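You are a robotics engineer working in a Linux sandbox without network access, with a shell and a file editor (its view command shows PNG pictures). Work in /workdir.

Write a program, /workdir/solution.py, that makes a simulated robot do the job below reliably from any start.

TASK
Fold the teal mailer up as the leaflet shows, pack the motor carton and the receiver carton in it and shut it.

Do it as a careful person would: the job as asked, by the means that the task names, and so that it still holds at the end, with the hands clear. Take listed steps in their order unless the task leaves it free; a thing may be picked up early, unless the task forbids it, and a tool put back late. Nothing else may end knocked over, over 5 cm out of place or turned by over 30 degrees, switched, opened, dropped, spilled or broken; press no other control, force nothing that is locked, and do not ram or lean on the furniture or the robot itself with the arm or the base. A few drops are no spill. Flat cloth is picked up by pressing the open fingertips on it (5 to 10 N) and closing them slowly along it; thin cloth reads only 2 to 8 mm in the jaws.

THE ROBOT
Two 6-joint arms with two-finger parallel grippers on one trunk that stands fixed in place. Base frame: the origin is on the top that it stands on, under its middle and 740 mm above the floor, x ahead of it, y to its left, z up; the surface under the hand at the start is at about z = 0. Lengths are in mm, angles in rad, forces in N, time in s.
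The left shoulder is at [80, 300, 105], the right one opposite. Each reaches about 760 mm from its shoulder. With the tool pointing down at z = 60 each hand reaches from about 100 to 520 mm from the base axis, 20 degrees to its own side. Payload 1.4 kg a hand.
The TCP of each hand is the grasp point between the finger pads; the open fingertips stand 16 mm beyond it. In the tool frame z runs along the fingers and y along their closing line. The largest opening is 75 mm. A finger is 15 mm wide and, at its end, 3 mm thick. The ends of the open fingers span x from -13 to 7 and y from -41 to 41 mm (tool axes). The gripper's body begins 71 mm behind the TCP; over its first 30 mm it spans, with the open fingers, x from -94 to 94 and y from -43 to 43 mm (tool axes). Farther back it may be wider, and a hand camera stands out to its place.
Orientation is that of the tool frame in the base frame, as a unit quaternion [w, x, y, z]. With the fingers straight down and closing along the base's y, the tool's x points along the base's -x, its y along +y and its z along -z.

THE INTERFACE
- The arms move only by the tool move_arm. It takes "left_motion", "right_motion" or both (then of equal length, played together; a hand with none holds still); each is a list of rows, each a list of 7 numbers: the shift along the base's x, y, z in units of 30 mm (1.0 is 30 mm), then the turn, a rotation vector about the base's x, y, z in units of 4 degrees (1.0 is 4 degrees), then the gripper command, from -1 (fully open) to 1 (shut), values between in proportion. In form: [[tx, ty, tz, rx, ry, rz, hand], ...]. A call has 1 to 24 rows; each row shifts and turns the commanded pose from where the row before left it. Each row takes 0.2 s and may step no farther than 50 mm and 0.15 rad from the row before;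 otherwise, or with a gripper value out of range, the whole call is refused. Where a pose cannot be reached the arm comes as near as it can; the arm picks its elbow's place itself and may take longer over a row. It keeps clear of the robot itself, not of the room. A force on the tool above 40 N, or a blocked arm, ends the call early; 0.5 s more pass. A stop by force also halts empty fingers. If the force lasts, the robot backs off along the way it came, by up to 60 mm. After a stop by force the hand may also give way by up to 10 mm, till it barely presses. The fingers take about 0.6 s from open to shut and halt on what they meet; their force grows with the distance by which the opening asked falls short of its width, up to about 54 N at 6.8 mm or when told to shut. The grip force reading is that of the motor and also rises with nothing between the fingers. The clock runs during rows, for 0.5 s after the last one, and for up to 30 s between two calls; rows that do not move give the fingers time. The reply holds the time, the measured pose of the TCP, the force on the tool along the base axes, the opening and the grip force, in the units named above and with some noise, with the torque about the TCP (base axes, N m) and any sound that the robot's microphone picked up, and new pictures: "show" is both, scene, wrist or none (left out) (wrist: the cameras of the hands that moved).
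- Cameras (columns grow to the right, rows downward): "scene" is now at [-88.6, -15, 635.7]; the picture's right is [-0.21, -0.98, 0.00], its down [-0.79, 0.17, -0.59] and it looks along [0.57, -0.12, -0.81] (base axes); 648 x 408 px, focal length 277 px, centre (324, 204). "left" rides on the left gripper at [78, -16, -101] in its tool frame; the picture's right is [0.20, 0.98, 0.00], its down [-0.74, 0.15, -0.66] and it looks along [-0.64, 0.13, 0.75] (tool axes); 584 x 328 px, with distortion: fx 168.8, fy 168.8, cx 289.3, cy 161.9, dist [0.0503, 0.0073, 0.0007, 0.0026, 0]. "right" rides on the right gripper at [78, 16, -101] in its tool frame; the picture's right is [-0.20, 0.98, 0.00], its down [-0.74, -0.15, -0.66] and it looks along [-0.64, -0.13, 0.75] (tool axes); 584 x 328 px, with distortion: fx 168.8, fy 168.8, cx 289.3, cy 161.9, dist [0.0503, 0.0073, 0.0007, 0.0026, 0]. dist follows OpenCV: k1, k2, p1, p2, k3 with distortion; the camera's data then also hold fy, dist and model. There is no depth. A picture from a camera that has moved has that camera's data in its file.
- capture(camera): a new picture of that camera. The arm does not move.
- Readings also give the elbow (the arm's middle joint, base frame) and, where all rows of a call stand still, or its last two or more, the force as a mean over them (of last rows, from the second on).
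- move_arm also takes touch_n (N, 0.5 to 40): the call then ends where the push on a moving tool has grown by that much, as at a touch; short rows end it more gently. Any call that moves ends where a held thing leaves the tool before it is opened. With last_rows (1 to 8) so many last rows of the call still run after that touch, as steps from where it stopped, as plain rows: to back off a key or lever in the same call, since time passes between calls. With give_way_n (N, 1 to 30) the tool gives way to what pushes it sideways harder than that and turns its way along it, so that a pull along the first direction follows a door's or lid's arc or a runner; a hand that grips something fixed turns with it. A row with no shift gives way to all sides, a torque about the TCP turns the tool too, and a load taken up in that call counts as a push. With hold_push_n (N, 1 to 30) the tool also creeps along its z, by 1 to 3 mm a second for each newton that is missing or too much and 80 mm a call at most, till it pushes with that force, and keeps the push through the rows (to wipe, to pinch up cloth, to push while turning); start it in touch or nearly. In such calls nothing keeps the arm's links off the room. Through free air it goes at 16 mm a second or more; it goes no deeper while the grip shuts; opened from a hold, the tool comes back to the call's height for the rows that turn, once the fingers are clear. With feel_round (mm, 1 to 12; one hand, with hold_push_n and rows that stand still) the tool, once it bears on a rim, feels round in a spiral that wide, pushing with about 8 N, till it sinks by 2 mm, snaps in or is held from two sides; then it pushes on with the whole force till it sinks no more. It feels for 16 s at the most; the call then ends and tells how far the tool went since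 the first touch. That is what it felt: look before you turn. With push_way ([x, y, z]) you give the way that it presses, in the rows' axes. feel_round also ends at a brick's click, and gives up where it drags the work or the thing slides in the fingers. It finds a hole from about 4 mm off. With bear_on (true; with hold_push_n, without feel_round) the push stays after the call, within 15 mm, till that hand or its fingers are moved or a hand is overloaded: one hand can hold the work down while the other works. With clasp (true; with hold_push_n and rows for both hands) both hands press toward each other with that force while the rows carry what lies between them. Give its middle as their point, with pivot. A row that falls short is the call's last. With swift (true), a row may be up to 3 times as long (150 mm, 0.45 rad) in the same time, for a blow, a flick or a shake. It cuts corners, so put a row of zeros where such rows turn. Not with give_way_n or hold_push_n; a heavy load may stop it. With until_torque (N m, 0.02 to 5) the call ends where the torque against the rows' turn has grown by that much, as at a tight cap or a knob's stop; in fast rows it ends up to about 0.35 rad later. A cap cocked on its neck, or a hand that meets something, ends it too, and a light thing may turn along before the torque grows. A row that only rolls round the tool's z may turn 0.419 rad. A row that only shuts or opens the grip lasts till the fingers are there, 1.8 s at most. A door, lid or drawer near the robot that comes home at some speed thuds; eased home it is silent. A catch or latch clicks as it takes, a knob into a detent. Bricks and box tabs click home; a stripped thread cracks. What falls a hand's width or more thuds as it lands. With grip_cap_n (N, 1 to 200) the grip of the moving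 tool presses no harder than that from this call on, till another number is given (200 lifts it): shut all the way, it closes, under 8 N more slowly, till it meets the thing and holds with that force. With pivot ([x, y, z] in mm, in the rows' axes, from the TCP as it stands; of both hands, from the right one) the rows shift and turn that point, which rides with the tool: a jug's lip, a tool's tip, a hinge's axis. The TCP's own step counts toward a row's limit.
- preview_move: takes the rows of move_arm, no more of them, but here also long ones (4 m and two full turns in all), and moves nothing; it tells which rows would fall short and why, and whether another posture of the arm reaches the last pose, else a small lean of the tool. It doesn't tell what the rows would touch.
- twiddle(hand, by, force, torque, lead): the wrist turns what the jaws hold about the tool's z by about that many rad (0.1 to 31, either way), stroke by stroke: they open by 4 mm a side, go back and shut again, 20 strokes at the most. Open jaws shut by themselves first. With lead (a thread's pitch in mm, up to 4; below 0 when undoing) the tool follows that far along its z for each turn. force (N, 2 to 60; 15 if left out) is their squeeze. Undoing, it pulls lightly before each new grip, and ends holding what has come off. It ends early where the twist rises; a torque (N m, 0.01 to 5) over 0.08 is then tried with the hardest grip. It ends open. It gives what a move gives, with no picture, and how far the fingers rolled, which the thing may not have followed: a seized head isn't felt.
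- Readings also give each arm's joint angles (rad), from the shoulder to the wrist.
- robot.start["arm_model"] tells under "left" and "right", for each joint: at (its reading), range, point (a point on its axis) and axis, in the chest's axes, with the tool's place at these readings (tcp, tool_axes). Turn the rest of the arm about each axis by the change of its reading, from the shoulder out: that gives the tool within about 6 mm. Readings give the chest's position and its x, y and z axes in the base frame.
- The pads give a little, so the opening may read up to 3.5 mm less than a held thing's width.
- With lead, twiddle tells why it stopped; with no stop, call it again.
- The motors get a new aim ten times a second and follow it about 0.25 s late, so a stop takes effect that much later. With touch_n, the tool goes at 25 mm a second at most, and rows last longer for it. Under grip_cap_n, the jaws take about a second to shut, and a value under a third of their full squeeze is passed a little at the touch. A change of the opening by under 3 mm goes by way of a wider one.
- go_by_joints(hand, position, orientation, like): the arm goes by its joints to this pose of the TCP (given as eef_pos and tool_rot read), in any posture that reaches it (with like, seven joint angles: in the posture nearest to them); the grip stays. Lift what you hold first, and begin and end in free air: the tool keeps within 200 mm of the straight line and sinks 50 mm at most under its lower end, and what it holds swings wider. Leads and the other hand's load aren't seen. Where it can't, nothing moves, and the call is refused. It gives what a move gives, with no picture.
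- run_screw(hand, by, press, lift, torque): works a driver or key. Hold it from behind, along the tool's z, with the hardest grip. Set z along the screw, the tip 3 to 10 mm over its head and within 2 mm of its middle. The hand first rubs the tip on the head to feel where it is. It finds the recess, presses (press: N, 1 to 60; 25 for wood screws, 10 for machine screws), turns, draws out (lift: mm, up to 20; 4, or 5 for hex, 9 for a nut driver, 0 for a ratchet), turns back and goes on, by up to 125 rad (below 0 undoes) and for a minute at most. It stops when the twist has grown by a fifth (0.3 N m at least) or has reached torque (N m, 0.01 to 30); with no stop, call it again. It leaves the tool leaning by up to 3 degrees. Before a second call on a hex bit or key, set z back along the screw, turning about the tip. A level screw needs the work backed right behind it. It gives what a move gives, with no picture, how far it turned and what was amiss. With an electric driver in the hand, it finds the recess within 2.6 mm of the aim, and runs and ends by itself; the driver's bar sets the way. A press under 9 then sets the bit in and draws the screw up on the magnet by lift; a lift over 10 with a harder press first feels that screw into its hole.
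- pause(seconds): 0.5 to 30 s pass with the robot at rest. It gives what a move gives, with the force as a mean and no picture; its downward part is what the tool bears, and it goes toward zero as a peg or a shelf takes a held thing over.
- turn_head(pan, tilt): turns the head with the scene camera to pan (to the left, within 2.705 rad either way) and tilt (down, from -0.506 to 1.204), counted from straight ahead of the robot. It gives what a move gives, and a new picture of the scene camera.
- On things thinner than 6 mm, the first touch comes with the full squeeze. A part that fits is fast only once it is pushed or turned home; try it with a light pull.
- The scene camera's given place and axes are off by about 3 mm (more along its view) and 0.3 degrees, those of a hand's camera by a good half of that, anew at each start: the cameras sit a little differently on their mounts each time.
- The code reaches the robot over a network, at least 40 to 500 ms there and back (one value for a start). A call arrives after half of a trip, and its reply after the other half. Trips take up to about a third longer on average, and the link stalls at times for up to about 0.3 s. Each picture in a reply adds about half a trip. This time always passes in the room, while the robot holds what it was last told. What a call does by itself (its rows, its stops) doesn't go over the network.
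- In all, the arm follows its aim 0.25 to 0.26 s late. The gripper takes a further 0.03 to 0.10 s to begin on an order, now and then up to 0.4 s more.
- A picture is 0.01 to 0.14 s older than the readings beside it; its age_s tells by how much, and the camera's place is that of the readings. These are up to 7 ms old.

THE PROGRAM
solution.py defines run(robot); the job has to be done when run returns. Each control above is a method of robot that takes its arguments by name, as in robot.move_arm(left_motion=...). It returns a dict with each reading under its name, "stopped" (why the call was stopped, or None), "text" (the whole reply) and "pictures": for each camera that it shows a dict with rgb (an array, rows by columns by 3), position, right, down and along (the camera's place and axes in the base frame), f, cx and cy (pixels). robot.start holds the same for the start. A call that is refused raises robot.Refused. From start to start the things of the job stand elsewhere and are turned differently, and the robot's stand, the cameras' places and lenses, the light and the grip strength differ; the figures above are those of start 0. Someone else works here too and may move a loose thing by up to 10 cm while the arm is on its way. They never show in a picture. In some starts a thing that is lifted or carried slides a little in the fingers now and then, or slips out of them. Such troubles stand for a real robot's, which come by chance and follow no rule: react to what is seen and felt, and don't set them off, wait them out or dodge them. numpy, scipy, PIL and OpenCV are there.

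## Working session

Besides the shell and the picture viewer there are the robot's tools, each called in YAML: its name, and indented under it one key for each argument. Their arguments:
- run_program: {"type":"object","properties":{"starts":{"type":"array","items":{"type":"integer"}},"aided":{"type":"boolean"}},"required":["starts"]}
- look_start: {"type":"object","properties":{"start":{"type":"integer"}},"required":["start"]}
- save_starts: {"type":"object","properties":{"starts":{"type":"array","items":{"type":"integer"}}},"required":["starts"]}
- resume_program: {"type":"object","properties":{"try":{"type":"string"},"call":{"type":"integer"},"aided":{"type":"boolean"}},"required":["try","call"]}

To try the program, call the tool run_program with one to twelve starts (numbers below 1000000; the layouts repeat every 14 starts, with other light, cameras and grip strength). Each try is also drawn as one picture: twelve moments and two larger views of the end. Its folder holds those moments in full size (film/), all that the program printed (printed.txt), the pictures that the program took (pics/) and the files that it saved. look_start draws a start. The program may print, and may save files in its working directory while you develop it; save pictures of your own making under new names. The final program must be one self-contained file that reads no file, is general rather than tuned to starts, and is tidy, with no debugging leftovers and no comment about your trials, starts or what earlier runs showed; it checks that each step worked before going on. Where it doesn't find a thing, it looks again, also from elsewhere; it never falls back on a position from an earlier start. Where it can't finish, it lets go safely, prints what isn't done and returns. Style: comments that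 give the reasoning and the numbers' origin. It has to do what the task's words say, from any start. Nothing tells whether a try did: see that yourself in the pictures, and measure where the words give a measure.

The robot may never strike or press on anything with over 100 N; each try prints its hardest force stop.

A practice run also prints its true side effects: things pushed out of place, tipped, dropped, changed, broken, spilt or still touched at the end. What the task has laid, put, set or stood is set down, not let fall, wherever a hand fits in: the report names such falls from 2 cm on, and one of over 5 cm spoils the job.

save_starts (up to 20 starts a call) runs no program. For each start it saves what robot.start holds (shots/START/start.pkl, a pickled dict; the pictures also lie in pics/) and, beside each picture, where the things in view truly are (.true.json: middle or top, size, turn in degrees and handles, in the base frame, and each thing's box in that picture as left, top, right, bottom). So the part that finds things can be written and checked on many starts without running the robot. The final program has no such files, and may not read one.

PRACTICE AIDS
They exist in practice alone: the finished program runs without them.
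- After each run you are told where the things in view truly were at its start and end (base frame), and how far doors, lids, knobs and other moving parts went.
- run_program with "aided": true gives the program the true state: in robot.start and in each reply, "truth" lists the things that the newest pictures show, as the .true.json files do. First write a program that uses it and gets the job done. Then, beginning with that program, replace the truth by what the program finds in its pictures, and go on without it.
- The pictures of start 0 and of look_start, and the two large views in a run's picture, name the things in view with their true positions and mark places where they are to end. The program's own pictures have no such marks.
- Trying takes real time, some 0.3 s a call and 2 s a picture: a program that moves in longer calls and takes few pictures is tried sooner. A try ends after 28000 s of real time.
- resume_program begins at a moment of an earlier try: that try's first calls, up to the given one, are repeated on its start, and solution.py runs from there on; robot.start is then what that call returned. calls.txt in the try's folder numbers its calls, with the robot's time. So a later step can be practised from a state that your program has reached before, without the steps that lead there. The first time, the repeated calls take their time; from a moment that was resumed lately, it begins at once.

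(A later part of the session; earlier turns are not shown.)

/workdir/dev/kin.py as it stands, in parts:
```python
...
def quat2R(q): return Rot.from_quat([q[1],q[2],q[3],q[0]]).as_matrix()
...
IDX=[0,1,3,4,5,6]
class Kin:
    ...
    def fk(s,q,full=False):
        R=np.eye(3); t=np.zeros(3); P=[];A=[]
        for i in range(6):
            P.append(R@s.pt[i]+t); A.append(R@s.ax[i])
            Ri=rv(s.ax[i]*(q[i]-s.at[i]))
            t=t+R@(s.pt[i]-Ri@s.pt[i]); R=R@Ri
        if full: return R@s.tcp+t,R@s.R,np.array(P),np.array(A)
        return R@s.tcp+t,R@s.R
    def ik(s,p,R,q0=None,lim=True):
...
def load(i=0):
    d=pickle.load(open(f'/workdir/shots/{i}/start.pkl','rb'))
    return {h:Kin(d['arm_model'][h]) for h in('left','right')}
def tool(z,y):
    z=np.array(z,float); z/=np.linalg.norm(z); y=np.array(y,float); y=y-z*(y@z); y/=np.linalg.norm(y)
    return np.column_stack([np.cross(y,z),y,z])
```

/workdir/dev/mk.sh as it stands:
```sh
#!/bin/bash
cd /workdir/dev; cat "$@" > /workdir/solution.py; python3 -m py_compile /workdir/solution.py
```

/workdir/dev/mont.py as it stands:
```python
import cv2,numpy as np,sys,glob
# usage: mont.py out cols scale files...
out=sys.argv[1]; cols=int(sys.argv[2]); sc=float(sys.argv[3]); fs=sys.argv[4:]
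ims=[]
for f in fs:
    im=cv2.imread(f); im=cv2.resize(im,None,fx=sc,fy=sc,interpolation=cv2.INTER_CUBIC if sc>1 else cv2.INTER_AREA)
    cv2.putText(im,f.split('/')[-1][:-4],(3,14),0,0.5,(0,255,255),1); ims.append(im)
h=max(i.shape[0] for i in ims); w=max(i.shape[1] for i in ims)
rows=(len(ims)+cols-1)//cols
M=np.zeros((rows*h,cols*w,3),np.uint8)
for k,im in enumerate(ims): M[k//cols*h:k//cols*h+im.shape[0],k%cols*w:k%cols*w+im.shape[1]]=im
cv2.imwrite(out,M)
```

```bash
cd /workdir/dev; cat > flat.py <<'E'
import numpy as np,cv2
from scipy.ndimage import map_coordinates
from scipy.optimize import least_squares
from scipy.spatial.transform import Rotation as Rot
def rv(v): return Rot.from_rotvec(v).as_matrix()
HALF=[(99,0),(100.4,5.2),(104.3,9.1),(109.5,10.5),(109.5,80),(107.3,80),(106,99),(91.5,124.3),(57,124.3),(52.5,120),(52,80),(49.8,83),(49.8,144.3),(45.8,144.3),(42.8,209.8),(0,209.8),
(-42.8,209.8),(-45.8,144.3),(-49.8,144.3),(-49.8,83),(-52,80),(-52.5,120),(-57,124.3),(-91.5,124.3),(-106,99),(-107.3,80),(-110,80),(-110,72),(-113,71.5),(-115,80.8),(-118.6,90.5),(-125.3,100.5),(-132.6,108.5),(-146.6,119.8),(-154.3,124),(-179,124),(-197.5,72.5),(-204,72.5),(-204,67.3),(-238,67),(-247,64),(-253.5,58.5),(-257.5,51),(-259,42),(-259,0)]
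SKIP={9,10,11,18,19,20,26,27,4,12,17,36,37}
def samples(step=6):
    P=[];N=[];I=[]
    for s in(1,-1):
        for i in range(len(HALF)-1):
            if i in SKIP and i not in (9,11,18,20): continue
            a=np.array(HALF[i])*[1,s]; b=np.array(HALF[i+1])*[1,s]
            if i in(9,20): continue
            if i==11: a=np.array([49.8,127*s])
            if i==18: b=np.array([-49.8,127*s])
            if i==14: b=np.array([12,209.8*s])
            if i==15: a=np.array([-12,209.8*s])
            L=np.linalg.norm(b-a); t=(b-a)/L; n=max(1,int(L/step))
            for k in range(n): P.append([*(a+(b-a)*(k+.5)/n),3]); N.append([t[1]*s,-t[0]*s,0]); I.append(i)
    return np.array(P),np.array(N),np.array(I)
def proj(c,Rc,pc,P):
    d=(P-pc)@Rc; z=np.maximum(d[:,2],1e-3); x=d[:,0]/z; y=d[:,1]/z
    if 'dist' in c:
        k1,k2,p1,p2,k3=c['dist']; r2=x*x+y*y; g=1+k1*r2+k2*r2*r2
        x,y=x*g+2*p1*x*y+p2*(r2+2*x*x),y*g+p1*(r2+2*y*y)+2*p2*x*y
    return np.stack([c['cx']+c['f']*x,c['cy']+c['f']*y],-1)+OFF
OFF=-0.5
def camR(c):
    R=np.column_stack([c['right'],c['down'],c['along']]); U,_,V=np.linalg.svd(R); return U@V
def maps(rgb):
    f=cv2.GaussianBlur(rgb.astype(np.float32),(0,0),0.6)
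    return f[...,1]-f[...,0],f[...,1]
def find(c,M,Rc,pc,P,N,rad):
    C,G=M
    a=proj(c,Rc,pc,P); n0=proj(c,Rc,pc,P+N*0.5)-a; t=proj(c,Rc,pc,P+np.cross([0,0,1],N)*0.5)-a
    t/=np.linalg.norm(t,axis=1)[:,None]+1e-9; n=np.c_[t[:,1],-t[:,0]]; n*=np.sign((n*n0).sum(1))[:,None]
    s=np.arange(-rad-3,rad+3.01,0.5)
    X=a[:,None]+n[:,None]*s[None,:,None]
    h,w=C.shape
    ins=(X[...,0]>1)&(X[...,0]<w-2)&(X[...,1]>1)&(X[...,1]<h-2)
    cc=map_coordinates(C,[X[...,1],X[...,0]],order=1,mode='nearest'); gg=map_coordinates(G,[X[...,1],X[...,0]],order=1,mode='nearest')
    te=cc/(2*gg-cc+8)
    k=np.arange(6,len(s)-6)
    g=cc[:,k-2]-cc[:,k+2]
    ok=(te[:,k-5]>0.16)&(te[:,k+6]<0.08)&(gg[:,k+6]>0.75*gg[:,k-5])&ins[:,k-6]&ins[:,k+6]
    sc=np.where(ok,g/(gg[:,k-5]+5)*np.exp(-0.5*(s[k]/rad)**2),-1)
    j=sc.argmax(1); i=np.arange(len(P)); good=sc[i,j]>0.08
    kk=k[j]; gm=lambda o:cc[i,kk+o-2]-cc[i,kk+o+2]
    den=gm(-1)-2*gm(0)+gm(1); off=np.clip(np.where(den<-1e-6,0.5*(gm(-1)-gm(1))/np.minimum(den,-1e-6),0),-1,1)
    q=a+n*(s[kk]+0.5*off)[:,None]
    good&=((P-pc)@Rc[:,2]>30)&(np.linalg.norm(n0,axis=1)>0.1)
    return good,q,n
def fitcam(c,P,N,rads=(25,18,12,7,4,3,3)):
    M=maps(c['rgb']); R0=camR(c); p0=np.array(c['position']); x=np.zeros(6)
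    for rad in rads:
        g,q,n=find(c,M,rv(x[3:]/200)@R0,p0+x[:3],P,N,rad)
        f=lambda x:np.r_[((proj(c,rv(x[3:]/200)@R0,p0+x[:3],P[g])-q[g])*n[g]).sum(1),x*(0.3 if rad>10 else 0.02)]
        r=least_squares(f,x,loss='soft_l1' if rad>5 else 'cauchy',f_scale=max(0.5,rad/6)); x=r.x
    e=r.fun[:-6]
    return rv(x[3:]/200)@R0,p0+x[:3],x,e,g,q,n
E
ls /workdir/runs/006_start6 | head; cat > c1.py <<'E'
import pickle,sys
from flat import *
import kin
np.set_printoptions(precision=1,suppress=True,linewidth=200)
st,log=pickle.load(open(sys.argv[1],'rb'))
m=[t for t in st['truth'] if t['name']=='teal mailer'][0]
P,N,I=samples(); Rb=rv([0,0,np.radians(m['yaw']-90)]); P=P@Rb.T+[*m['centre'][:2],0]; N=N@Rb.T
out=[];ims=[]
for r in log:
    h=r['hand']; c=r['pictures'][h]
    R,p,x,e,g,q,n=fitcam(c,P,N)
    Rt=kin.quat2R(r[h+'_tool_rot']); pt=np.array(r[h+'_eef_pos']); dR=R@camR(c).T
    tp=p+dR@(pt-c['position'])
    print(h,g.sum(),'rms %.2f'%np.sqrt(np.mean(np.minimum(e**2,4))),'dTCP',tp-pt,'drot',np.degrees(x[3:]/200),'tool',np.degrees(Rt.T@x[3:]/200))
    out.append(dict(h=h,c={k:v for k,v in c.items() if k!='rgb'},R=R,p=p,g=g,q=q,n=n,e=e,r={k:v for k,v in r.items() if k!='pictures'}))
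    im=c['rgb'][...,::-1].copy()
    for a in proj(c,R,p,P): cv2.circle(im,tuple(int(round(v)) for v in np.clip(a,-9,999)),0,(0,0,255))
    ims.append(im)
pickle.dump((st['arm_model'],P,N,I,out),open(sys.argv[1][:-4]+'_fit.pkl','wb'))
cv2.imwrite('/workdir/tmp/m.png',np.vstack([np.hstack(ims[i:i+2]) for i in(0,30)]))
E
python3 c1.py $(find /workdir -name calib.pkl | head -1)
```

```text
calib.pkl
calls.txt
film
film.png
pics
printed.txt
solution.py
right 136 rms 0.45 dTCP [-0.1 -1.5  0.7] drot [-0.   0.   0.5] tool [-0.1 -0.1 -0.5]
right 89 rms 0.27 dTCP [-0.6 -0.3  1. ] drot [-0.2  0.2  0.5] tool [-0.   0.2 -0.6]
right 141 rms 0.29 dTCP [-0.5  0.3 -1.1] drot [-0.  -0.8  0.7] tool [ 0.4 -0.6 -0.8]
right 135 rms 0.29 dTCP [-0.5 -0.5  0.7] drot [-0.  -0.6  0.8] tool [ 0.1 -0.3 -0.9]
right 156 rms 0.25 dTCP [0.8 0.1 0.3] drot [ 0.3 -0.2  0.3] tool [ 0.2 -0.3 -0.3]
right 135 rms 0.35 dTCP [-0.7 -0.9 -0.4] drot [-0.3  0.   0.4] tool [ 0.   0.2 -0.4]
right 85 rms 0.26 dTCP [-2.5 -0.3  1. ] drot [ 0.1 -1.2  0.8] tool [-0.1 -0.9 -1.2]
right 129 rms 0.31 dTCP [-1.1 -0.5 -1.3] drot [-0.3 -0.   0.7] tool [ 0.2  0.  -0.7]
right 96 rms 0.41 dTCP [ 1.3 -0.8 -1.3] drot [ 0.3 -0.4  0.9] tool [ 0.3 -0.1 -1. ]
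right 73 rms 0.36 dTCP [ 0.1 -2.1 -1.4] drot [-0.2  0.2  0.3] tool [-0.1  0.1 -0.4]
right 100 rms 0.33 dTCP [-0.6 -0.1  1. ] drot [-0.4 -0.1  0.9] tool [ 0.2  0.1 -1. ]
right 161 rms 0.30 dTCP [-0.5 -0.9  1.5] drot [-0.2 -0.4  0.8] tool [ 0.2  0.1 -0.9]
right 86 rms 0.32 dTCP [ 1.9 -1.6 -0.9] drot [-0.1 -0.3  0.6] tool [ 0.3 -0.  -0.6]
right 100 rms 0.39 dTCP [-0.6 -2.2 -1.1] drot [-0.6  0.1  0.6] tool [ 0.2  0.3 -0.8]
right 88 rms 0.38 dTCP [-0.8 -2.  -1.6] drot [-0.8 -0.1  0.6] tool [ 0.2  0.3 -0.9]
right 88 rms 0.50 dTCP [-1.7 -0.2  1.2] drot [-0.4  0.2  0.6] tool [ 0.   0.1 -0.7]
right 114 rms 0.38 dTCP [-0.2 -2.1  0.3] drot [-0.3 -0.3  0.6] tool [ 0.3 -0.  -0.6]
right 125 rms 0.27 dTCP [-0.   1.4  0.3] drot [ 0.1 -0.7  0.8] tool [ 0.2 -0.7 -0.8]
right 92 rms 0.19 dTCP [-0.9 -2.  -1.6] drot [-0.4 -0.2  0.6] tool [ 0.3  0.1 -0.6]
right 104 rms 0.33 dTCP [-0.9 -1.4 -0.6] drot [-0.2 -0.3  0.8] tool [ 0.3  0.  -0.8]
right 97 rms 0.24 dTCP [-1.8 -0.9 -0. ] drot [-0.4 -0.1  0.9] tool [ 0.   0.1 -1. ]
right 73 rms 0.35 dTCP [-0.6 -1.5  0.3] drot [ 0.2 -0.9  0.7] tool [ 0.1 -0.3 -1.1]
left 85 rms 0.43 dTCP [-5.  -5.8 -0.8] drot [-1.1 -2.6  4. ] tool [-2.  -1.9 -4.1]
left 98 rms 0.28 dTCP [-0.8 -7.  -1.1] drot [-1.6 -2.2  3.7] tool [ 0.8 -2.1 -4. ]
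left 132 rms 0.45 dTCP [-5.3 -6.4 -0.7] drot [-2.  -2.2  3.5] tool [-1.6 -1.8 -3.9]
left 119 rms 0.50 dTCP [-1.9 -7.1 -3.8] drot [-0.2 -2.2  3.7] tool [-1.1 -2.4 -3.4]
left 82 rms 0.33 dTCP [-2.4 -4.3  0.8] drot [ 0.8 -0.6  3.1] tool [-0.2 -2.3 -2.3]
left 100 rms 0.31 dTCP [-2.1 -5.4 -2.9] drot [-0.  -1.7  3.6] tool [-0.3 -2.7 -2.9]
left 88 rms 0.29 dTCP [-3.8 -6.9 -1.2] drot [ 0.5 -1.9  3.4] tool [-0.7 -2.7 -2.8]
left 130 rms 0.32 dTCP [-1.7 -4.6 -1.6] drot [ 0.1 -1.6  3.7] tool [-0.9 -2.4 -3.1]
left 129 rms 0.51 dTCP [-3.9 -4.4 -1.4] drot [ 0.5 -1.1  2.9] tool [-1.3 -2.  -2.1]
left 130 rms 0.43 dTCP [-2.7 -5.3 -0.3] drot [-0.8 -1.3  3.7] tool [-1.  -2.3 -3.1]
left 165 rms 0.30 dTCP [-5.9 -4.4 -0.6] drot [-0.5 -2.2  3.5] tool [-2.6 -1.  -3.1]
left 109 rms 0.33 dTCP [-0.  -3.5 -0.6] drot [ 0.7 -0.7  3.3] tool [ 0.2 -2.3 -2.5]
left 113 rms 0.25 dTCP [-4.1 -5.4 -0.2] drot [ 0.3 -1.5  3.3] tool [-1.2 -2.5 -2.5]
left 99 rms 0.30 dTCP [-1.4 -4.1 -1.2] drot [ 0.2 -1.8  3.3] tool [ 0.5 -2.7 -2.5]
left 137 rms 0.32 dTCP [-1.  -3.4 -1. ] drot [ 1.  -0.6  3.1] tool [-0.4 -2.3 -2.4]
left 115 rms 0.27 dTCP [-3.1 -3.  -2. ] drot [ 1.3 -1.   2.5] tool [-0.8 -2.4 -1.5]
left 62 rms 0.27 dTCP [ 2.6 -5.9 -3.3] drot [-0.7 -2.4  3.7] tool [ 1.6 -1.5 -3.9]
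left 88 rms 0.48 dTCP [-3.1 -5.2 -0.6] drot [-0.5 -1.8  3.4] tool [ 0.7 -2.9 -2.6]
left 128 rms 0.35 dTCP [-1.7 -5.7 -2.9] drot [ 0.9 -1.9  3.1] tool [-0.9 -2.5 -2.6]
left 107 rms 0.40 dTCP [-3.8 -6.6 -3.5] drot [-1.4 -2.8  3.8] tool [-1.4 -2.4 -4.1]
left 101 rms 0.43 dTCP [-3.5 -2.9 -1.5] drot [ 0.7 -1.2  2.8] tool [-0.2 -2.7 -1.6]
left 160 rms 0.46 dTCP [-5.8 -5.7 -3.2] drot [-2.5 -2.3  3.6] tool [-1.8 -1.4 -4.4]
```

```bash
cd /workdir/dev; cat > c2.py <<'E'
import pickle,sys
from flat import *
import kin
np.set_printoptions(precision=2,suppress=True,linewidth=200)
am,P,N,I,out=pickle.load(open(sys.argv[1],'rb'))
for h in('right','left'):
    K=kin.Kin(am[h]); D=[o for o in out if o['h']==h]
    rows=[];Y=[]
    for o in D:
        q=np.array(o['r'][h+'_joint angles'])[kin.IDX]
        p,R,Pj,A=K.fk(q,True)
        pt=np.array(o['r'][h+'_eef_pos']); Rt=kin.quat2R(o['r'][h+'_tool_rot'])
        dR=o['R']@camR(o['c']).T; tp=o['p']+dR@(pt-o['c']['position'])
        J=np.vstack([np.cross(A,pt-Pj).T,A.T*100])
        y=np.r_[tp-pt,100*Rot.from_matrix(dR).as_rotvec()]
        # gravity torque of a point mass in the hand, and forearm
        com=pt-R[:,2]*120
        tau=np.array([A[i]@np.cross(com-Pj[i],[0,0,-1]) for i in range(6)])/100
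        print(h[0],'fk',p-pt,'q',q,'dq',np.degrees(np.linalg.solve(J,y)),'tau',tau[1:5].round(1))
E
python3 c2.py ../runs/006_start6/calib_fit.pkl
```

```text
r fk [0.13 0.48 0.27] q [ 0.59 -0.14  2.19  0.91  1.67 -0.92] dq [-0.3  -0.33  0.12  0.18 -0.15 -0.81] tau [ 2.   2.4 -0.1 -0.4]
r fk [ 0.02  0.16 -0.06] q [ 0.74 -0.02  2.03  1.07  1.84  0.17] dq [ 0.09 -0.01 -0.18  0.37 -0.04 -0.47] tau [ 2.1  2.1 -0.3 -0.1]
r fk [0.05 0.11 0.25] q [0.74 0.33 1.56 1.34 1.26 0.48] dq [ 0.43 -0.31  0.37 -0.56  0.56 -0.28] tau [ 2.9  2.  -0.5  0.3]
r fk [ 0.13 -0.19 -0.1 ] q [ 0.55 -0.05  2.09  1.08  1.21  0.72] dq [ 0.24 -0.3  -0.04  0.07  0.29 -0.62] tau [ 2.   2.2 -0.3  0.4]
r fk [-0.06 -0.18 -0.09] q [ 0.73  0.07  1.87  1.37  1.56 -0.46] dq [-0.03 -0.2   0.03 -0.18  0.02 -0.34] tau [ 2.1  1.9 -0.6 -0.2]
r fk [-0.02  0.03  0.03] q [ 1.    0.06  1.86  1.29  1.78 -0.52] dq [ 0.16 -0.11  0.28  0.02  0.12 -0.24] tau [ 2.2  2.1 -0.5 -0.3]
r fk [-0.4   0.09 -0.12] q [0.38 0.56 1.29 1.36 1.15 0.61] dq [ 0.33 -1.32  1.44 -1.08  0.43 -0.54] tau [ 3.5  2.1 -0.4  0.4]
r fk [-0.26 -0.34 -0.  ] q [0.98 0.26 1.72 1.12 1.62 0.68] dq [ 0.26  0.07  0.23 -0.09  0.18 -0.44] tau [ 2.9  2.2 -0.3  0.3]
r fk [-0.09 -0.06  0.4 ] q [ 0.83  0.32  1.68  1.26  1.32 -0.48] dq [-0.04 -0.17  0.4  -0.45  0.22 -0.95] tau [ 2.8  2.  -0.5 -0.1]
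r fk [-0.35 -0.07 -0.22] q [ 0.92  0.43  1.58  1.15  1.99 -0.49] dq [-0.2  -0.19  0.63 -0.36 -0.06 -0.57] tau [ 3.2  2.1 -0.4 -0.4]
r fk [ 0.18 -0.13  0.19] q [ 0.61 -0.04  2.12  0.9   1.62  0.05] dq [ 0.33 -0.09 -0.15  0.35  0.23 -0.65] tau [ 2.1  2.2 -0.2 -0. ]
r fk [-0.16  0.14  0.02] q [ 0.52 -0.37  2.21  1.13  1.41 -0.64] dq [ 0.2  -0.42 -0.08  0.39  0.25 -0.66] tau [ 1.4  2.4 -0.1 -0.2]
r fk [-0.18  0.2   0.16] q [0.9  0.35 1.66 1.16 1.28 0.17] dq [-0.18  0.07  0.03 -0.02  0.31 -0.82] tau [ 2.9  2.  -0.5  0.2]
r fk [ 0.03 -0.53 -0.47] q [1.12 0.12 1.95 0.96 1.9  0.26] dq [ 0.09 -0.02  0.37  0.06  0.17 -0.54] tau [ 2.5  2.1 -0.3 -0. ]
r fk [-0.05  0.09 -0.19] q [ 1.22  0.    2.06  0.86  2.1  -0.21] dq [ 0.24 -0.01  0.53 -0.03  0.29 -0.5 ] tau [ 2.3  2.3 -0.2 -0.3]
r fk [-0.35  0.17 -0.28] q [ 0.69 -0.05  2.13  0.85  2.04 -0.49] dq [ 0.33 -0.34  0.11  0.44  0.11 -0.36] tau [ 2.1  2.3 -0.2 -0.4]
r fk [ 0.12 -0.21  0.25] q [0.74 0.02 1.9  1.08 1.54 0.09] dq [-0.03 -0.32  0.25  0.08  0.27 -0.67] tau [ 2.3  2.3 -0.3  0.1]
r fk [-0.09 -0.42  0.17] q [0.65 0.21 1.66 1.38 1.51 0.43] dq [ 0.51 -0.26  0.05 -0.35  0.36 -0.29] tau [ 2.5  2.  -0.5  0.2]
r fk [ 0.1  -0.49  0.15] q [0.94 0.15 1.78 1.01 1.55 0.26] dq [ 0.16 -0.23  0.61 -0.2   0.33 -0.48] tau [ 2.7  2.3 -0.2  0.1]
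r fk [ 0.33 -0.17  0.32] q [ 0.88  0.14  1.82  1.12  1.52 -0.02] dq [ 0.25 -0.31  0.49 -0.16  0.32 -0.57] tau [ 2.5  2.1 -0.4  0. ]
r fk [-0.21  0.51  0.03] q [ 0.85 -0.11  2.12  0.84  1.74 -0.75] dq [ 0.35 -0.41  0.43  0.11  0.19 -0.61] tau [ 2.2  2.5  0.  -0.4]
r fk [-0.3  -0.03 -0.59] q [0.32 0.5  1.54 1.16 0.89 0.04] dq [-0.07 -0.54  0.55 -0.32  0.1  -0.96] tau [ 3.2  1.9 -0.5  0.3]
l fk [ 0.13 -0.13 -0.1 ] q [ 0.9   0.56  1.25  1.25  1.66 -0.14] dq [ 1.3  -1.77  2.81 -3.03  1.82  5.17] tau [ 3.6  2.2 -0.3 -0.1]
l fk [-0.24 -0.15  0.65] q [1.01 0.35 1.5  1.19 1.76 0.99] dq [ 1.06 -1.    1.55 -2.17  1.42  4.7 ] tau [ 3.3  2.4 -0.1  0.3]
l fk [ 0.33  0.1  -0.17] q [ 1.   -0.05  2.09  0.94  1.79 -0.15] dq [ 1.96 -1.09  1.2  -1.76  1.59  5.4 ] tau [ 2.1  2.2 -0.2 -0.2]
l fk [-0.67  0.17 -0.35] q [1.06 0.64 1.18 1.35 1.38 0.35] dq [ 1.02 -1.02  1.94 -3.06  1.78  4.79] tau [ 3.7  2.1 -0.4  0.2]
l fk [ 0.34 -0.05 -0.29] q [0.49 0.42 1.68 0.82 1.01 0.68] dq [ 1.   -2.15  2.64 -3.02  1.84  4.48] tau [ 3.4  2.3 -0.1  0.5]
l fk [0.09 0.1  0.3 ] q [0.91 0.7  1.01 1.34 1.23 0.53] dq [ 0.88 -2.53  4.46 -4.55  1.71  4.61] tau [ 3.9  2.2 -0.3  0.4]
l fk [ 0.19 -0.1  -0.06] q [0.76 0.78 0.97 1.29 1.24 0.53] dq [ 1.3  -2.74  4.53 -4.38  2.09  4.84] tau [ 4.1  2.2 -0.3  0.4]
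l fk [-0.21  0.31 -0.6 ] q [0.77 0.23 1.73 1.1  1.27 0.25] dq [ 1.01 -1.74  2.18 -2.95  1.59  4.81] tau [ 2.8  2.2 -0.3  0.2]
l fk [-0.09  0.08 -0.2 ] q [0.73 0.29 1.81 0.92 1.02 0.09] dq [ 1.2  -2.05  2.64 -3.57  1.61  4.68] tau [ 2.9  2.1 -0.3  0.3]
l fk [-0.11 -0.34  0.32] q [0.93 0.14 1.84 0.9  1.4  0.21] dq [ 1.2  -1.43  1.8  -2.61  1.76  4.66] tau [ 2.7  2.4 -0.1  0.2]
l fk [-0.09  0.44 -0.08] q [ 0.74  0.14  1.72  1.24  1.42 -0.73] dq [ 1.66 -2.31  2.63 -3.07  1.34  5.16] tau [ 2.6  2.3 -0.3 -0.2]
l fk [-0.03 -0.35 -0.04] q [0.67 0.27 1.92 0.73 1.02 0.89] dq [ 0.82 -1.61  1.93 -2.71  1.83  4.43] tau [ 3.   2.3 -0.1  0.5]
l fk [-0.14 -0.13  0.19] q [0.59 0.19 1.71 1.09 1.18 0.18] dq [ 1.49 -2.5   2.77 -3.31  1.84  4.98] tau [ 2.8  2.3 -0.3  0.2]
l fk [ 0.05  0.52 -0.  ] q [0.58 0.26 1.69 1.09 1.25 0.76] dq [ 1.05 -2.35  2.89 -3.31  1.61  4.38] tau [ 3.   2.3 -0.2  0.4]
l fk [-0.13 -0.17  0.38] q [0.58 0.11 1.93 0.98 0.92 0.58] dq [ 0.89 -1.95  1.92 -2.83  1.66  4.79] tau [ 2.5  2.2 -0.3  0.5]
l fk [-0.15  0.14 -0.15] q [0.26 0.23 1.99 0.96 0.87 0.25] dq [ 0.87 -2.83  3.15 -3.89  1.34  4.51] tau [ 2.4  1.8 -0.5  0.4]
l fk [-0.04 -0.1  -0.36] q [0.82 0.27 1.72 1.35 1.58 1.04] dq [ 0.38 -1.07  1.35 -2.41  0.47  4.27] tau [ 2.7  2.  -0.5  0.4]
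l fk [-0.23  0.19 -0.32] q [0.78 0.45 1.4  1.03 1.33 0.87] dq [ 1.28 -2.55  3.86 -4.06  2.09  4.44] tau [3.7 2.5 0.  0.4]
l fk [-0.06  0.52 -0.14] q [0.68 0.17 1.93 1.1  1.18 0.33] dq [ 1.4  -1.72  1.88 -3.02  1.54  4.98] tau [ 2.4  1.9 -0.5  0.3]
l fk [-0.29  0.24  0.04] q [1.02 0.5  1.29 1.39 1.66 0.04] dq [ 1.16 -1.54  2.64 -3.35  1.44  5.04] tau [ 3.3  2.  -0.5 -0. ]
l fk [-0.36 -0.13 -0.15] q [0.43 0.27 1.96 0.76 0.91 0.54] dq [ 0.96 -2.82  3.59 -4.28  1.69  4.47] tau [ 2.8  2.1 -0.2  0.5]
l fk [-0.36 -0.11 -0.03] q [ 1.27  0.22  1.83  1.1   1.89 -0.23] dq [ 1.5  -0.41  1.07 -2.06  1.47  5.41] tau [ 2.6  2.  -0.4 -0.2]
```

```bash
cd /workdir/dev; cat > c3.py <<'E'
import pickle,sys
from flat import *
import kin
np.set_printoptions(precision=2,suppress=True,linewidth=200)
am,P,N,I,out=pickle.load(open(sys.argv[1],'rb'))
K={h:kin.Kin(am[h]) for h in am}
cen=P.mean(0)*[1,1,0]
for o in out:
    h=o['h']; q=np.array(o['r'][h+'_joint angles'])[kin.IDX]; o['qq']=q
    p,R,Pj,A=K[h].fk(q,True); o['Pj']=Pj;o['A']=A
    com=p-R[:,2]*120
    o['tau']=np.array([A[i]@np.cross(com-Pj[i],[0,0,-1]) for i in range(6)])/100
    o['Rt']=kin.quat2R(o['r'][h+'_tool_rot']); o['pt']=np.array(o['r'][h+'_eef_pos'])
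    F=np.array(o['r'][h+'_contact_force']); M=np.array(o['r'][h+'_moment'])
    o['ft']=np.array([A[i]@(np.cross(p-Pj[i],F)/1000+M) for i in range(6)])
def pose(o,x,mode):
    y=x[3:27] if o['h']=='right' else x[27:51]
    dq=np.radians(y[:6]+('s' in mode)*y[12:18]*(o['tau']-[0,2.7,2.2,-.3,0,0])+('f' in mode)*y[18:24]*o['ft'])
    R=np.eye(3);t=np.zeros(3)
    for i in range(6):
        Ri=rv(o['A'][i]*dq[i]); t=t+R@(o['Pj'][i]-Ri@o['Pj'][i]); R=R@Ri
    k=('c' in mode)
    pc=R@(np.array(o['c']['position'])+k*o['Rt']@y[6:9])+t; Rc=R@rv(k*o['Rt']@np.radians(y[9:12]))@camR(o['c'])
    return Rc,pc
for mode in ['','c','cs','csf']:
    def f(x):
        PP=(P-cen)@rv([0,0,np.radians(x[2])]).T+cen+[x[0],x[1],0]
        r=[((proj(o['c'],*pose(o,x,mode),PP[o['g']])-o['q'])*o['n']).sum(1) if 0 else ((proj(o['c'],*pose(o,x,mode),PP[o['g']])-o['q'][o['g']])*o['n'][o['g']]).sum(1) for o in out]
        return np.r_[np.concatenate(r),x*0.3]
    r=least_squares(f,np.zeros(51),loss='soft_l1',f_scale=0.5); x=r.x
    print(mode,'rms',np.sqrt(np.mean(np.minimum(r.fun**2,9))),'box',x[:3]); print(x[3:27].reshape(4,6));print(x[27:].reshape(4,6))
    E=[]
    for o in out:
        Rc,pc=pose(o,x,mode); loc=camR(o['c']).T@(o['pt']-o['c']['position'])
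        a=(pc+Rc@loc-cen-[x[0],x[1],0])@rv([0,0,np.radians(x[2])])+cen
        E.append(a-(o['p']+o['R']@loc))
    print(' tcp residual sd',np.std(E[:22],0),np.std(E[22:],0))
E
python3 c3.py ../runs/006_start6/calib_fit.pkl
```

```text
 rms 1.1035632155616915 box [ 2.96 -0.31 -0.67]
[[-0.83  0.16 -0.09 -0.04 -0.23 -0.97]
 [-0.    0.    0.    0.    0.    0.  ]
 [ 0.    0.    0.   -0.   -0.    0.  ]
 [-0.   -0.   -0.   -0.    0.   -0.  ]]
[[ 0.55 -0.21  0.39 -1.87  1.17  3.45]
 [ 0.    0.    0.    0.    0.    0.  ]
 [ 0.    0.    0.    0.    0.    0.  ]
 [ 0.    0.    0.    0.    0.    0.  ]]
 tcp residual sd [0.89 1.01 0.93] [1.44 0.78 0.89]
c rms 0.9871323844453757 box [ 0.37 -1.14 -0.83]
[[-0.69  0.4   0.35 -0.45 -0.27  0.28]
 [ 2.55 -0.59 -2.66  0.25 -0.29 -0.89]
 [ 0.    0.    0.   -0.    0.    0.  ]
 [-0.    0.   -0.   -0.    0.   -0.  ]]
[[ 0.91 -0.15  0.58 -2.    1.12 21.89]
 [ 0.04 38.26 -0.58 -0.1  -0.36 18.31]
 [ 0.    0.    0.    0.    0.    0.  ]
 [ 0.    0.    0.    0.    0.    0.  ]]
 tcp residual sd [1.05 0.71 0.93] [1.35 0.84 0.78]
cs rms 0.8528664167356711 box [ 0.11 -0.16 -0.66]
[[-0.59 -0.03 -0.07 -0.09 -0.35 -0.53]
 [ 1.77  1.38 -0.02  0.32  0.43 -0.13]
 [-0.    0.35 -0.18  1.59  1.17 -1.13]
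 [ 0.   -0.   -0.    0.    0.    0.  ]]
[[ 0.79 -0.68  1.22 -2.15  1.29 21.97]
 [-0.03 36.58 -0.54 -0.03 -0.42 18.12]
 [-0.    0.27 -0.25  0.75 -0.25  2.27]
 [ 0.    0.    0.    0.    0.    0.  ]]
 tcp residual sd [0.96 0.77 0.9 ] [1.21 0.91 0.69]
csf rms 0.7595155170318916 box [ 0.65 -0.16 -0.68]
[[-0.68 -0.09 -0.15 -0.12 -0.41 -0.3 ]
 [ 1.99  0.81  0.53  0.43  0.53 -0.44]
 [ 0.    0.38 -0.25  1.61  1.32 -1.44]
 [ 0.18  0.05 -0.   -0.13  0.8  -0.81]]
[[ 0.73 -0.9   1.29 -2.27  1.28  8.85]
 [ 0.75  8.86 -0.41 -0.09 -0.1   5.17]
 [ 0.    0.37 -0.13  0.65  0.06  1.29]
 [ 0.16  0.02 -0.11  0.16  0.25 -0.39]]
 tcp residual sd [0.91 0.78 0.87] [1.04 0.86 0.76]
```

```bash
cd /workdir/dev; cat > base.py <<'E'
import os, json, time
np.set_printoptions(precision=1,suppress=True,linewidth=200)
H=('left','right')
_log=open('log.txt','w')
def log(*a):
    print(*a,file=_log,flush=True)
def extra(r):
    return [l for l in r['text'].split('\n') if l and l.split(':')[0] not in r and 'allow a turn' not in l and not l.startswith('pictures')]
STD=None
class Bot:
    def __init__(s,robot,dq=None,resume=None):
        global STD
        s.robot=robot; s.r=robot.start; s.n=0; s.hist=[]; s.truth={}
        if resume:
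            run,n=resume
            am,hist=pickle.load(open(f'/workdir/runs/{run}/hist.pkl','rb'))
            s.am=am; s.hist=[e for e in hist if e['n']<=n]; e=s.hist[-1]; s.n=n
            s.cmd=dict(e['cmd']); s.grip=dict(e['grip']); s.goal=dict(e['goal']); s.truth=dict(e['truth'])
        else:
            s.am=robot.start['arm_model']
            s.cmd={h:s.read(h) for h in H}; s.grip={h:-1. for h in H}
        s.K={h:Kin(s.am[h]) for h in H}
        s.dq={h:np.radians(dq[h]) if dq else np.zeros(6) for h in H}
        if not resume: s.goal={h:s.pose(h) for h in H}
        STD=set(s.r)|{'right joints allow a turn about the tool\'s z of'}
        s.see()
    def see(s):
        for t in s.r.get('truth',[]): s.truth[t['name']]=dict(t,n=s.n)
    def box(s):
        m=s.truth['teal mailer']; return np.array([*m['centre'][:2],0.]),rv([0,0,np.radians(m['yaw']-90)])
    def q(s,h): return np.array(s.r[h+'_joint angles'])[IDX]
    def read(s,h): return np.array(s.r[h+'_eef_pos']),quat2R(s.r[h+'_tool_rot'])
    def pose(s,h):
        p,R=s.read(h); q=s.q(h); a,A=s.K[h].fk(q); b,B=s.K[h].fk(q+s.dq[h])
        return p+b-a,B@A.T@R
    def tip(s,h):
        p,R=s.pose(h); return p+16*R[:,2]
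    def rows(s,h,way,step):
        p,R=s.goal[h]; g=s.grip[h]; out=[]; q=s.q(h)
        for w in way:
            # way points give the fingertip's place
            t0=p+16*R[:,2]; t1=t0 if w[0] is None else np.array(w[0],float); R1=R if w[1] is None else w[1]
            g=g if len(w)<3 or w[2] is None else w[2]
            r=Rot.from_matrix(R1@R.T).as_rotvec()
            k=max(1,int(np.ceil(max(np.linalg.norm(t1-t0)/step,np.linalg.norm(r)/min(0.13,step*0.012)))))
            for i in range(1,k+1):
                Ri=rv(r*i/k)@R; pi=t0+(t1-t0)*i/k-16*Ri[:,2]
                q,e=s.K[h].ik(pi,Ri,q)
                if e>1: log('  UNREACH',h,pi,e,np.round(q,2).tolist())
                out.append((s.K[h].fk(q-s.dq[h]),g,(pi,Ri)))
            p,R=pi,Ri
        return out
    def go(s,left=None,right=None,step=30,hold=0,show=None,**kw):
        m={}
        for h,w in (('left',left),('right',right)):
            if w is None: continue
            if isinstance(w,tuple): w=[w]
            m[h]=s.rows(h,w,step)
        N=max(len(v) for v in m.values())+hold
        for h in m: m[h]+= [m[h][-1]]*(N-len(m[h]))
        for i in range(0,N,24):
            a={}
            for h in m:
                p,R=s.cmd[h]; rows=[]
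                for (p1,R1),g,goal in m[h][i:i+24]:
                    rows.append([float(x) for x in (*((p1-p)/30),*(np.degrees(Rot.from_matrix(R1@R.T).as_rotvec())/4),g)]); p,R=p1,R1
                a[h+'_motion']=rows; s.cmd[h]=(p,R); s.grip[h]=g; s.goal[h]=goal
            if show and i+24>=N: a['show']=show
            s.done(s.robot.move_arm(**a,**kw),a)
            if s.r['stopped']:
                log('  STOP',s.r['stopped'])
                for h in m: s.cmd[h]=s.read(h); s.goal[h]=s.pose(h)
                break
        for h in m: s.rep(h)
        if show: s.ang()
        return s.r
    def done(s,r,a=None):
        s.r=r; s.n+=1; s.see()
        ex=extra(r)+[(k,r[k]) for k in r if k not in STD and k not in('truth','pictures') and 'allow' not in k]
        if ex: log('  TEXT',ex)
        s.hist.append(dict(n=s.n,a=a,cmd=dict(s.cmd),grip=dict(s.grip),goal=dict(s.goal),truth=dict(s.truth),r={k:v for k,v in r.items() if k!='pictures'}))
        pickle.dump((s.am,s.hist),open('hist.pkl','wb'))
    def rep(s,h):
        p,R=s.pose(h); c,Rc=s.goal[h]; o,B=s.box(); t=p+16*R[:,2]
        log(f'#{s.n}',h[0],'tip',B.T@(t-o),'err',B.T@(t-c-16*Rc[:,2]),'F',B.T@s.r[h+'_contact_force'],'w',s.r[h+'_width'])
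    def ang(s):
        m=s.truth['teal mailer']
        log('    ',m['centre'],m['yaw'],m['tilt'],' '.join(f"{short(n)}={t['now']:.0f}" for n,t in sorted(s.truth.items()) if 'now' in t and t['n']==s.n and abs(t['now'])>0.5))
    def cap(s,c):
        s.done(s.robot.capture(camera=c)); s.ang(); return s.r
    def head(s,pan,tilt):
        s.done(s.robot.turn_head(pan=pan,tilt=tilt)); return s.r
def short(n):
    n=n[12:]
    for a,b in(('left ','R'),('right ','L'),('inner wall','in'),('outer wall','out'),('wall top','top'),('front ear','fe'),('back ear','be'),('lid wing','wing'),(' wall',''),(' ','')): n=n.replace(a,b)
    return n
DQ6={'left':[0.9,-0.3,0.6,-1.9,1.2,4.2],'right':[0.1,-0.1,0.1,0,0.1,-0.55]}
E
cat > e3.py <<'E'
def run(robot):
    b=Bot(robot,DQ6)
    b.head(0,1.2)
    o,B=b.box(); P=lambda x,y,z:o+B@[x,y,z]; T=lambda z,y:B@tool(z,y)
    b.go(left=(P(0,30,70),T([0,-0.5,-1],[1,0.6,0]),1),right=(P(0,-230,70),T([0,0.6,-1],[-1,0,0]),1))
    b.go(left=(P(0,30,12),None),right=(P(0,-225,12),None),step=15)
    for z in (6,3,0,-3,-6,-9):
        b.go(left=(P(0,30,z+3),None),right=(P(0,-225,z),None),hold=2)
    b.go(right=(P(0,-225,-2),None),hold=2,show='both')
    for y in (-215,-210,-205,-200,-195,-190,-180):
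        b.go(right=(P(0,y,-2),None),step=5,hold=1,show='wrist')
E
./mk.sh kin.py base.py e3.py
```

```text
(no output)
```

run_program:
  starts: [6]
  aided: true

```text
start 6: the program ran to its end; ended at 32 s after 17 calls; force stops 0; side effects: spares box is still touched; spares box left inner is still touched; picture: runs/007_start6/film.png
truly, at the start (base frame, mm): teal mailer middle [261.0, -83.0, 2.0], turned 99.0 degrees; motor carton middle [277.0, -357.0, 10.0], turned -53.0 degrees; teal mailer inside top [257.0, -84.0, 3.0], turned 99.0 degrees; receiver carton middle [250.0, 218.0, 9.0], turned -4.0 degrees; teal mailer left inner wall middle [288.0, -262.0, 2.0], turned to -0.0 degrees (shut 90.0, open 0.0); teal mailer left front ear middle [353.0, -171.0, 2.0], turned to -0.0 degrees (shut 90.0, open 0.0); teal mailer left wall top middle [283.0, -229.0, 2.0], turned to -0.0 degrees (shut 90.0, open 0.0); teal mailer left outer wall middle [278.0, -196.0, 2.0], turned to -0.0 degrees (shut 90.0, open 0.0); teal mailer left back ear middle [199.0, -195.0, 2.0], turned to 0.0 degrees (shut 90.0, open 0.0); teal mailer front wall middle [339.0, -71.0, 2.0], turned to 0.0 degrees (shut 90.0, open 0.0); teal mailer right inner wall middle [233.0, 96.0, 2.0], turned to -0.0 degrees (shut 90.0, open 0.0); teal mailer right front ear middle [322.0, 29.0, 2.0], turned to -0.0 degrees (shut 90.0, open 0.0); teal mailer right wall top middle [238.0, 63.0, 2.0], turned to -0.0 degrees (shut 90.0, open 0.0); teal mailer left lid wing middle [120.0, -200.0, 2.0], turned to 0.0 degrees (shut 90.0, open 0.0); teal mailer back wall middle [182.0, -95.0, 2.0], turned to -0.0 degrees (shut 90.0, open 0.0); teal mailer right outer wall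 middle [243.0, 30.0, 2.0], turned to -0.0 degrees (shut 90.0, open 0.0)
truly, at the end (base frame, mm): teal mailer middle [260.0, -83.0, 2.0], turned 99.0 degrees; motor carton middle [277.0, -357.0, 10.0], turned -53.0 degrees; teal mailer inside top [257.0, -84.0, 3.0], turned 99.0 degrees; receiver carton middle [250.0, 218.0, 9.0], turned -4.0 degrees; teal mailer left inner wall middle [288.0, -262.0, 2.0], turned to -0.1 degrees (shut 90.0, open 0.0); teal mailer left wall top middle [283.0, -229.0, 2.0], turned to -0.1 degrees (shut 90.0, open 0.0); teal mailer right outer wall middle [243.0, 30.0, 2.0], turned to 0.0 degrees (shut 90.0, open 0.0); teal mailer front wall middle [339.0, -71.0, 2.0], turned to 0.1 degrees (shut 90.0, open 0.0); teal mailer back wall middle [182.0, -95.0, 2.0], turned to 0.0 degrees (shut 90.0, open 0.0); teal mailer right front ear middle [322.0, 29.0, 2.0], turned to 0.0 degrees (shut 90.0, open 0.0); teal mailer right back ear middle [168.0, 5.0, 2.0], turned to 0.0 degrees (shut 90.0, open 0.0); teal mailer left outer wall middle [278.0, -196.0, 2.0], turned to 0.1 degrees (shut 90.0, open 0.0); teal mailer right wall top middle [238.0, 63.0, 2.0], turned to -0.0 degrees (shut 90.0, open 0.0); teal mailer left front ear middle [353.0, -171.0, 2.0], turned to 0.0 degrees (shut 90.0, open 0.0); teal mailer right inner wall middle [233.0, 96.0, 2.0], turned to -0.0 degrees (shut 90.0, open 0.0); teal mailer left back ear middle [199.0, -195.0, 2.0], turned to 0.0 degrees (shut 90.0, open 0.0)
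truly, parts that move: teal mailer left inner wall turns from 90 (shut) to 0 (open) degrees: -0 at the start, -0.1 to -0 on the way, -0.1 at the end; teal mailer left front ear turns from 90 (shut) to 0 (open) degrees: -0 at the start, -0 to -0 on the way, 0 at the end; teal mailer left wall top turns from 90 (shut) to 0 (open) degrees: -0 at the start, -0.1 to -0 on the way, -0.1 at the end; teal mailer left outer wall turns from 90 (shut) to 0 (open) degrees: -0 at the start, -0 to 0.1 on the way, 0.1 at the end; teal mailer left back ear turns from 90 (shut) to 0 (open) degrees: 0 at the start, 0 to 0 on the way, 0 at the end; teal mailer front wall turns from 90 (shut) to 0 (open) degrees: 0 at the start, 0 to 0.1 on the way, 0.1 at the end; teal mailer right inner wall turns from 90 (shut) to 0 (open) degrees: -0 at the start, -0 to -0 on the way, -0 at the end; teal mailer right front ear turns from 90 (shut) to 0 (open) degrees: -0 at the start, -0 to -0 on the way, 0 at the end
```

```bash
cd /workdir; cat > dev/l.sh <<'E'
#!/bin/bash
# latest run: log and montage.  l.sh [pattern] [cols] [scale] [tail]
R=$(ls -d /workdir/runs/* | tail -1); echo $R; cat $R/log.txt
if [ -n "$1" ]; then python3 /workdir/dev/mont.py /workdir/tmp/m.png ${2:-3} ${3:-0.8} $(ls $R/pics/*.png | grep -E "$1" | tail -${4:-9}); fi
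E
chmod +x dev/l.sh; dev/l.sh . 3 0.8 9
```

```text
/workdir/runs/007_start6
#2 l tip [ 1.6 36.7 69.6] err [ 1.6  6.7 -0.4] F [-2.6  3.3  0.2] w 0.0
#2 r tip [   3.  -231.6   68.8] err [ 3.  -1.6 -1.2] F [ 4.9 -3.3  2.1] w 0.0
#3 l tip [ 3.5 30.7 18. ] err [3.5 0.7 6. ] F [-0.1 -0.4  2.3] w 0.0
#3 r tip [   1.4 -228.2   17.9] err [ 1.4 -3.2  5.9] F [ 1.4 -1.1  1.8] w 0.0
  TEXT [('left_mean force', [0.57, -0.26, 2.26]), ('right_mean force', [-0.19, -0.22, 1.72])]
#4 l tip [ 3.7 29.9 14.5] err [ 3.7 -0.1  5.5] F [0.1 0.2 1.4] w 0.0
#4 r tip [   0.4 -227.6   10.9] err [ 0.4 -2.6  4.9] F [-0.1 -1.   0.4] w 0.0
  TEXT [('left_mean force', [0.78, 0.12, 2.02]), ('right_mean force', [-0.3, -0.75, 1.92])]
#5 l tip [ 3.7 29.2 12.5] err [ 3.7 -0.8  6.5] F [ 1.5 -0.2  1.7] w 0.0
#5 r tip [   1.  -228.     8.5] err [ 1.  -3.   5.5] F [-0.  -0.2  0.9] w 0.0
  TEXT [('left_mean force', [0.43, -0.3, 2.17]), ('right_mean force', [0.22, -0.34, 1.9])]
#6 l tip [ 2.9 28.7  8.7] err [ 2.9 -1.3  5.7] F [ 0.2 -0.   2. ] w 0.0
#6 r tip [  -0.1 -227.8    5.1] err [-0.1 -2.8  5.1] F [-0.2 -0.8  1.8] w 0.0
  TEXT [('left_mean force', [0.77, -0.16, 2.2]), ('right_mean force', [-1.08, 0.22, 5.16])]
#7 l tip [ 2.6 28.7  7.5] err [ 2.6 -1.3  7.5] F [0.2 0.7 1.3] w 0.0
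#7 r tip [   0.9 -228.1    2.1] err [ 0.9 -3.1  5.1] F [-0.9  1.1  4.3] w 0.0
  TEXT [('left_mean force', [0.97, -0.06, 3.32]), ('right_mean force', [1.12, -1.29, 6.71])]
#8 l tip [ 2.9 28.5  5.7] err [ 2.9 -1.5  8.7] F [ 0.8 -0.5  2.1] w 0.0
#8 r tip [   1.3 -227.9    2.1] err [ 1.3 -2.9  8.1] F [-0.3 -1.6  5.9] w 0.0
  TEXT [('left_mean force', [-0.09, 1.14, 4.42]), ('right_mean force', [0.6, -2.22, 8.99])]
#9 l tip [ 3.  28.5  5.4] err [ 3.  -1.5 11.4] F [0.4 0.1 4.1] w 0.0
#9 r tip [   1.4 -227.9    1.9] err [ 1.4 -2.9 10.9] F [ 0.9 -2.2  8.7] w 0.0
  TEXT [('left_mean force', [0.57, 0.74, 5.3]), ('right_mean force', [-1.14, -0.08, 3.4])]
#10 r tip [   0.5 -227.9    2.1] err [ 0.5 -2.9  4.1] F [-0.7 -1.   3.2] w 0.0
     [261.0, -83.0, 2.0] 99.0 0 
#11 r tip [   1.6 -226.6    2. ] err [  1.6 -11.6   4. ] F [ 1.4 -6.4  5.7] w 0.0
     [261.0, -83.0, 2.0] 99.0 0 
#12 r tip [   2.6 -223.9    2. ] err [  2.6 -13.9   4. ] F [ 0.1 -6.   4.8] w 0.0
     [261.0, -83.0, 2.0] 99.0 0 
#13 r tip [   3.5 -221.2    1.9] err [  3.5 -16.2   3.9] F [ 0.5 -7.8  6.4] w 0.0
     [261.0, -83.0, 2.0] 99.0 0 
#14 r tip [   4.  -217.8    2.1] err [  4.  -17.8   4.1] F [ 1.1 -6.9  5.5] w 0.0
     [261.0, -83.0, 2.0] 99.0 0 
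#15 r tip [   5.3 -212.4    1.9] err [  5.3 -17.4   3.9] F [ 0.5 -5.1  5.2] w 0.0
     [261.0, -83.0, 2.0] 99.0 0 
#16 r tip [   5.5 -210.1    1.8] err [  5.5 -20.1   3.8] F [ 0.7 -8.1  6.2] w 0.0
     [261.0, -83.0, 2.0] 99.0 0 
#17 r tip [   7.3 -209.1    1.6] err [  6.3 -29.    3.6] F [  0.4 -10.5   7.6] w 0.0
     [260.0, -83.0, 2.0] 99.0 0 
```

```bash
cd /workdir/dev; sed -i "s/and 'allow' not in k\]/and 'allow' not in k and 'mean force' not in k]/" base.py; cat > e3.py <<'E'
def run(robot):
    t0=time.time()
    b=Bot(robot,DQ6,('007_start6',17))
    o,B=b.box(); P=lambda x,y,z:o+B@[x,y,z]; T=lambda z,y:B@tool(z,y)
    for y,z in ((-190,3),(-190,8),(-190,14),(-190,22),(-185,35),(-175,50)):
        b.go(right=(P(0,y,z),None),step=5,hold=1,show='wrist')
        log(time.time()-t0)
    b.cap('scene');b.cap('left')
E
./mk.sh kin.py base.py e3.py
```

```text
(no output)
```

resume_program:
  try: "007_start6"
  call: 17
  aided: true

```text
start 6: the program ran to its end; ended at 45 s after 8 calls; force stops 0; side effects: spares box is still touched; picture: runs/008_start6/film.png
truly, at the start (base frame, mm): teal mailer middle [261.0, -83.0, 2.0], turned 99.0 degrees; motor carton middle [277.0, -357.0, 10.0], turned -53.0 degrees; teal mailer inside top [257.0, -84.0, 3.0], turned 99.0 degrees; receiver carton middle [250.0, 218.0, 9.0], turned -4.0 degrees; teal mailer left inner wall middle [288.0, -262.0, 2.0], turned to -0.0 degrees (shut 90.0, open 0.0); teal mailer left front ear middle [353.0, -171.0, 2.0], turned to -0.0 degrees (shut 90.0, open 0.0); teal mailer left wall top middle [283.0, -229.0, 2.0], turned to -0.0 degrees (shut 90.0, open 0.0); teal mailer left outer wall middle [278.0, -196.0, 2.0], turned to -0.0 degrees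 (shut 90.0, open 0.0); teal mailer left back ear middle [199.0, -195.0, 2.0], turned to 0.0 degrees (shut 90.0, open 0.0); teal mailer front wall middle [339.0, -71.0, 2.0], turned to 0.0 degrees (shut 90.0, open 0.0); teal mailer right inner wall middle [233.0, 96.0, 2.0], turned to -0.0 degrees (shut 90.0, open 0.0); teal mailer right front ear middle [322.0, 29.0, 2.0], turned to -0.0 degrees (shut 90.0, open 0.0); teal mailer right wall top middle [238.0, 63.0, 2.0], turned to -0.0 degrees (shut 90.0, open 0.0); teal mailer left lid wing middle [120.0, -200.0, 2.0], turned to 0.0 degrees (shut 90.0, open 0.0); teal mailer back wall middle [182.0, -95.0, 2.0], turned to -0.0 degrees (shut 90.0, open 0.0); teal mailer right outer wall middle [243.0, 30.0, 2.0], turned to -0.0 degrees (shut 90.0, open 0.0)
truly, at the end (base frame, mm): teal mailer middle [260.0, -83.0, 2.0], turned 99.0 degrees; motor carton middle [277.0, -357.0, 10.0], turned -53.0 degrees; teal mailer inside top [256.0, -84.0, 3.0], turned 99.0 degrees; receiver carton middle [250.0, 218.0, 9.0], turned -4.0 degrees; teal mailer left inner wall middle [288.0, -262.0, 2.0], turned to -0.0 degrees (shut 90.0, open 0.0); teal mailer left wall top middle [283.0, -229.0, 2.0], turned to -0.1 degrees (shut 90.0, open 0.0); teal mailer right outer wall middle [243.0, 30.0, 2.0], turned to 0.0 degrees (shut 90.0, open 0.0); teal mailer front wall middle [339.0, -71.0, 2.0], turned to 0.1 degrees (shut 90.0, open 0.0); teal mailer left outer wall middle [278.0, -196.0, 2.0], turned to 0.0 degrees (shut 90.0, open 0.0); teal mailer back wall middle [182.0, -95.0, 2.0], turned to 0.0 degrees (shut 90.0, open 0.0); teal mailer right front ear middle [322.0, 29.0, 2.0], turned to 0.0 degrees (shut 90.0, open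 0.0); teal mailer right back ear middle [168.0, 5.0, 2.0], turned to 0.0 degrees (shut 90.0, open 0.0); teal mailer right wall top middle [238.0, 63.0, 2.0], turned to -0.0 degrees (shut 90.0, open 0.0); teal mailer left front ear middle [353.0, -171.0, 2.0], turned to -0.0 degrees (shut 90.0, open 0.0); teal mailer left back ear middle [199.0, -195.0, 2.0], turned to 0.0 degrees (shut 90.0, open 0.0); teal mailer right inner wall middle [233.0, 96.0, 2.0], turned to -0.0 degrees (shut 90.0, open 0.0)
truly, parts that move: teal mailer left inner wall turns from 90 (shut) to 0 (open) degrees: -0 at the start, -0.1 to -0 on the way, -0 at the end; teal mailer left front ear turns from 90 (shut) to 0 (open) degrees: -0 at the start, -0 to -0 on the way, -0 at the end; teal mailer left wall top turns from 90 (shut) to 0 (open) degrees: -0 at the start, -0.1 to -0 on the way, -0.1 at the end; teal mailer left outer wall turns from 90 (shut) to 0 (open) degrees: -0 at the start, -0 to 0.1 on the way, 0 at the end; teal mailer left back ear turns from 90 (shut) to 0 (open) degrees: 0 at the start, 0 to 0 on the way, 0 at the end; teal mailer front wall turns from 90 (shut) to 0 (open) degrees: 0 at the start, 0 to 0.1 on the way, 0.1 at the end; teal mailer right inner wall turns from 90 (shut) to 0 (open) degrees: -0 at the start, -0 to -0 on the way, -0 at the end; teal mailer right front ear turns from 90 (shut) to 0 (open) degrees: -0 at the start, -0 to -0 on the way, 0 at the end
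```

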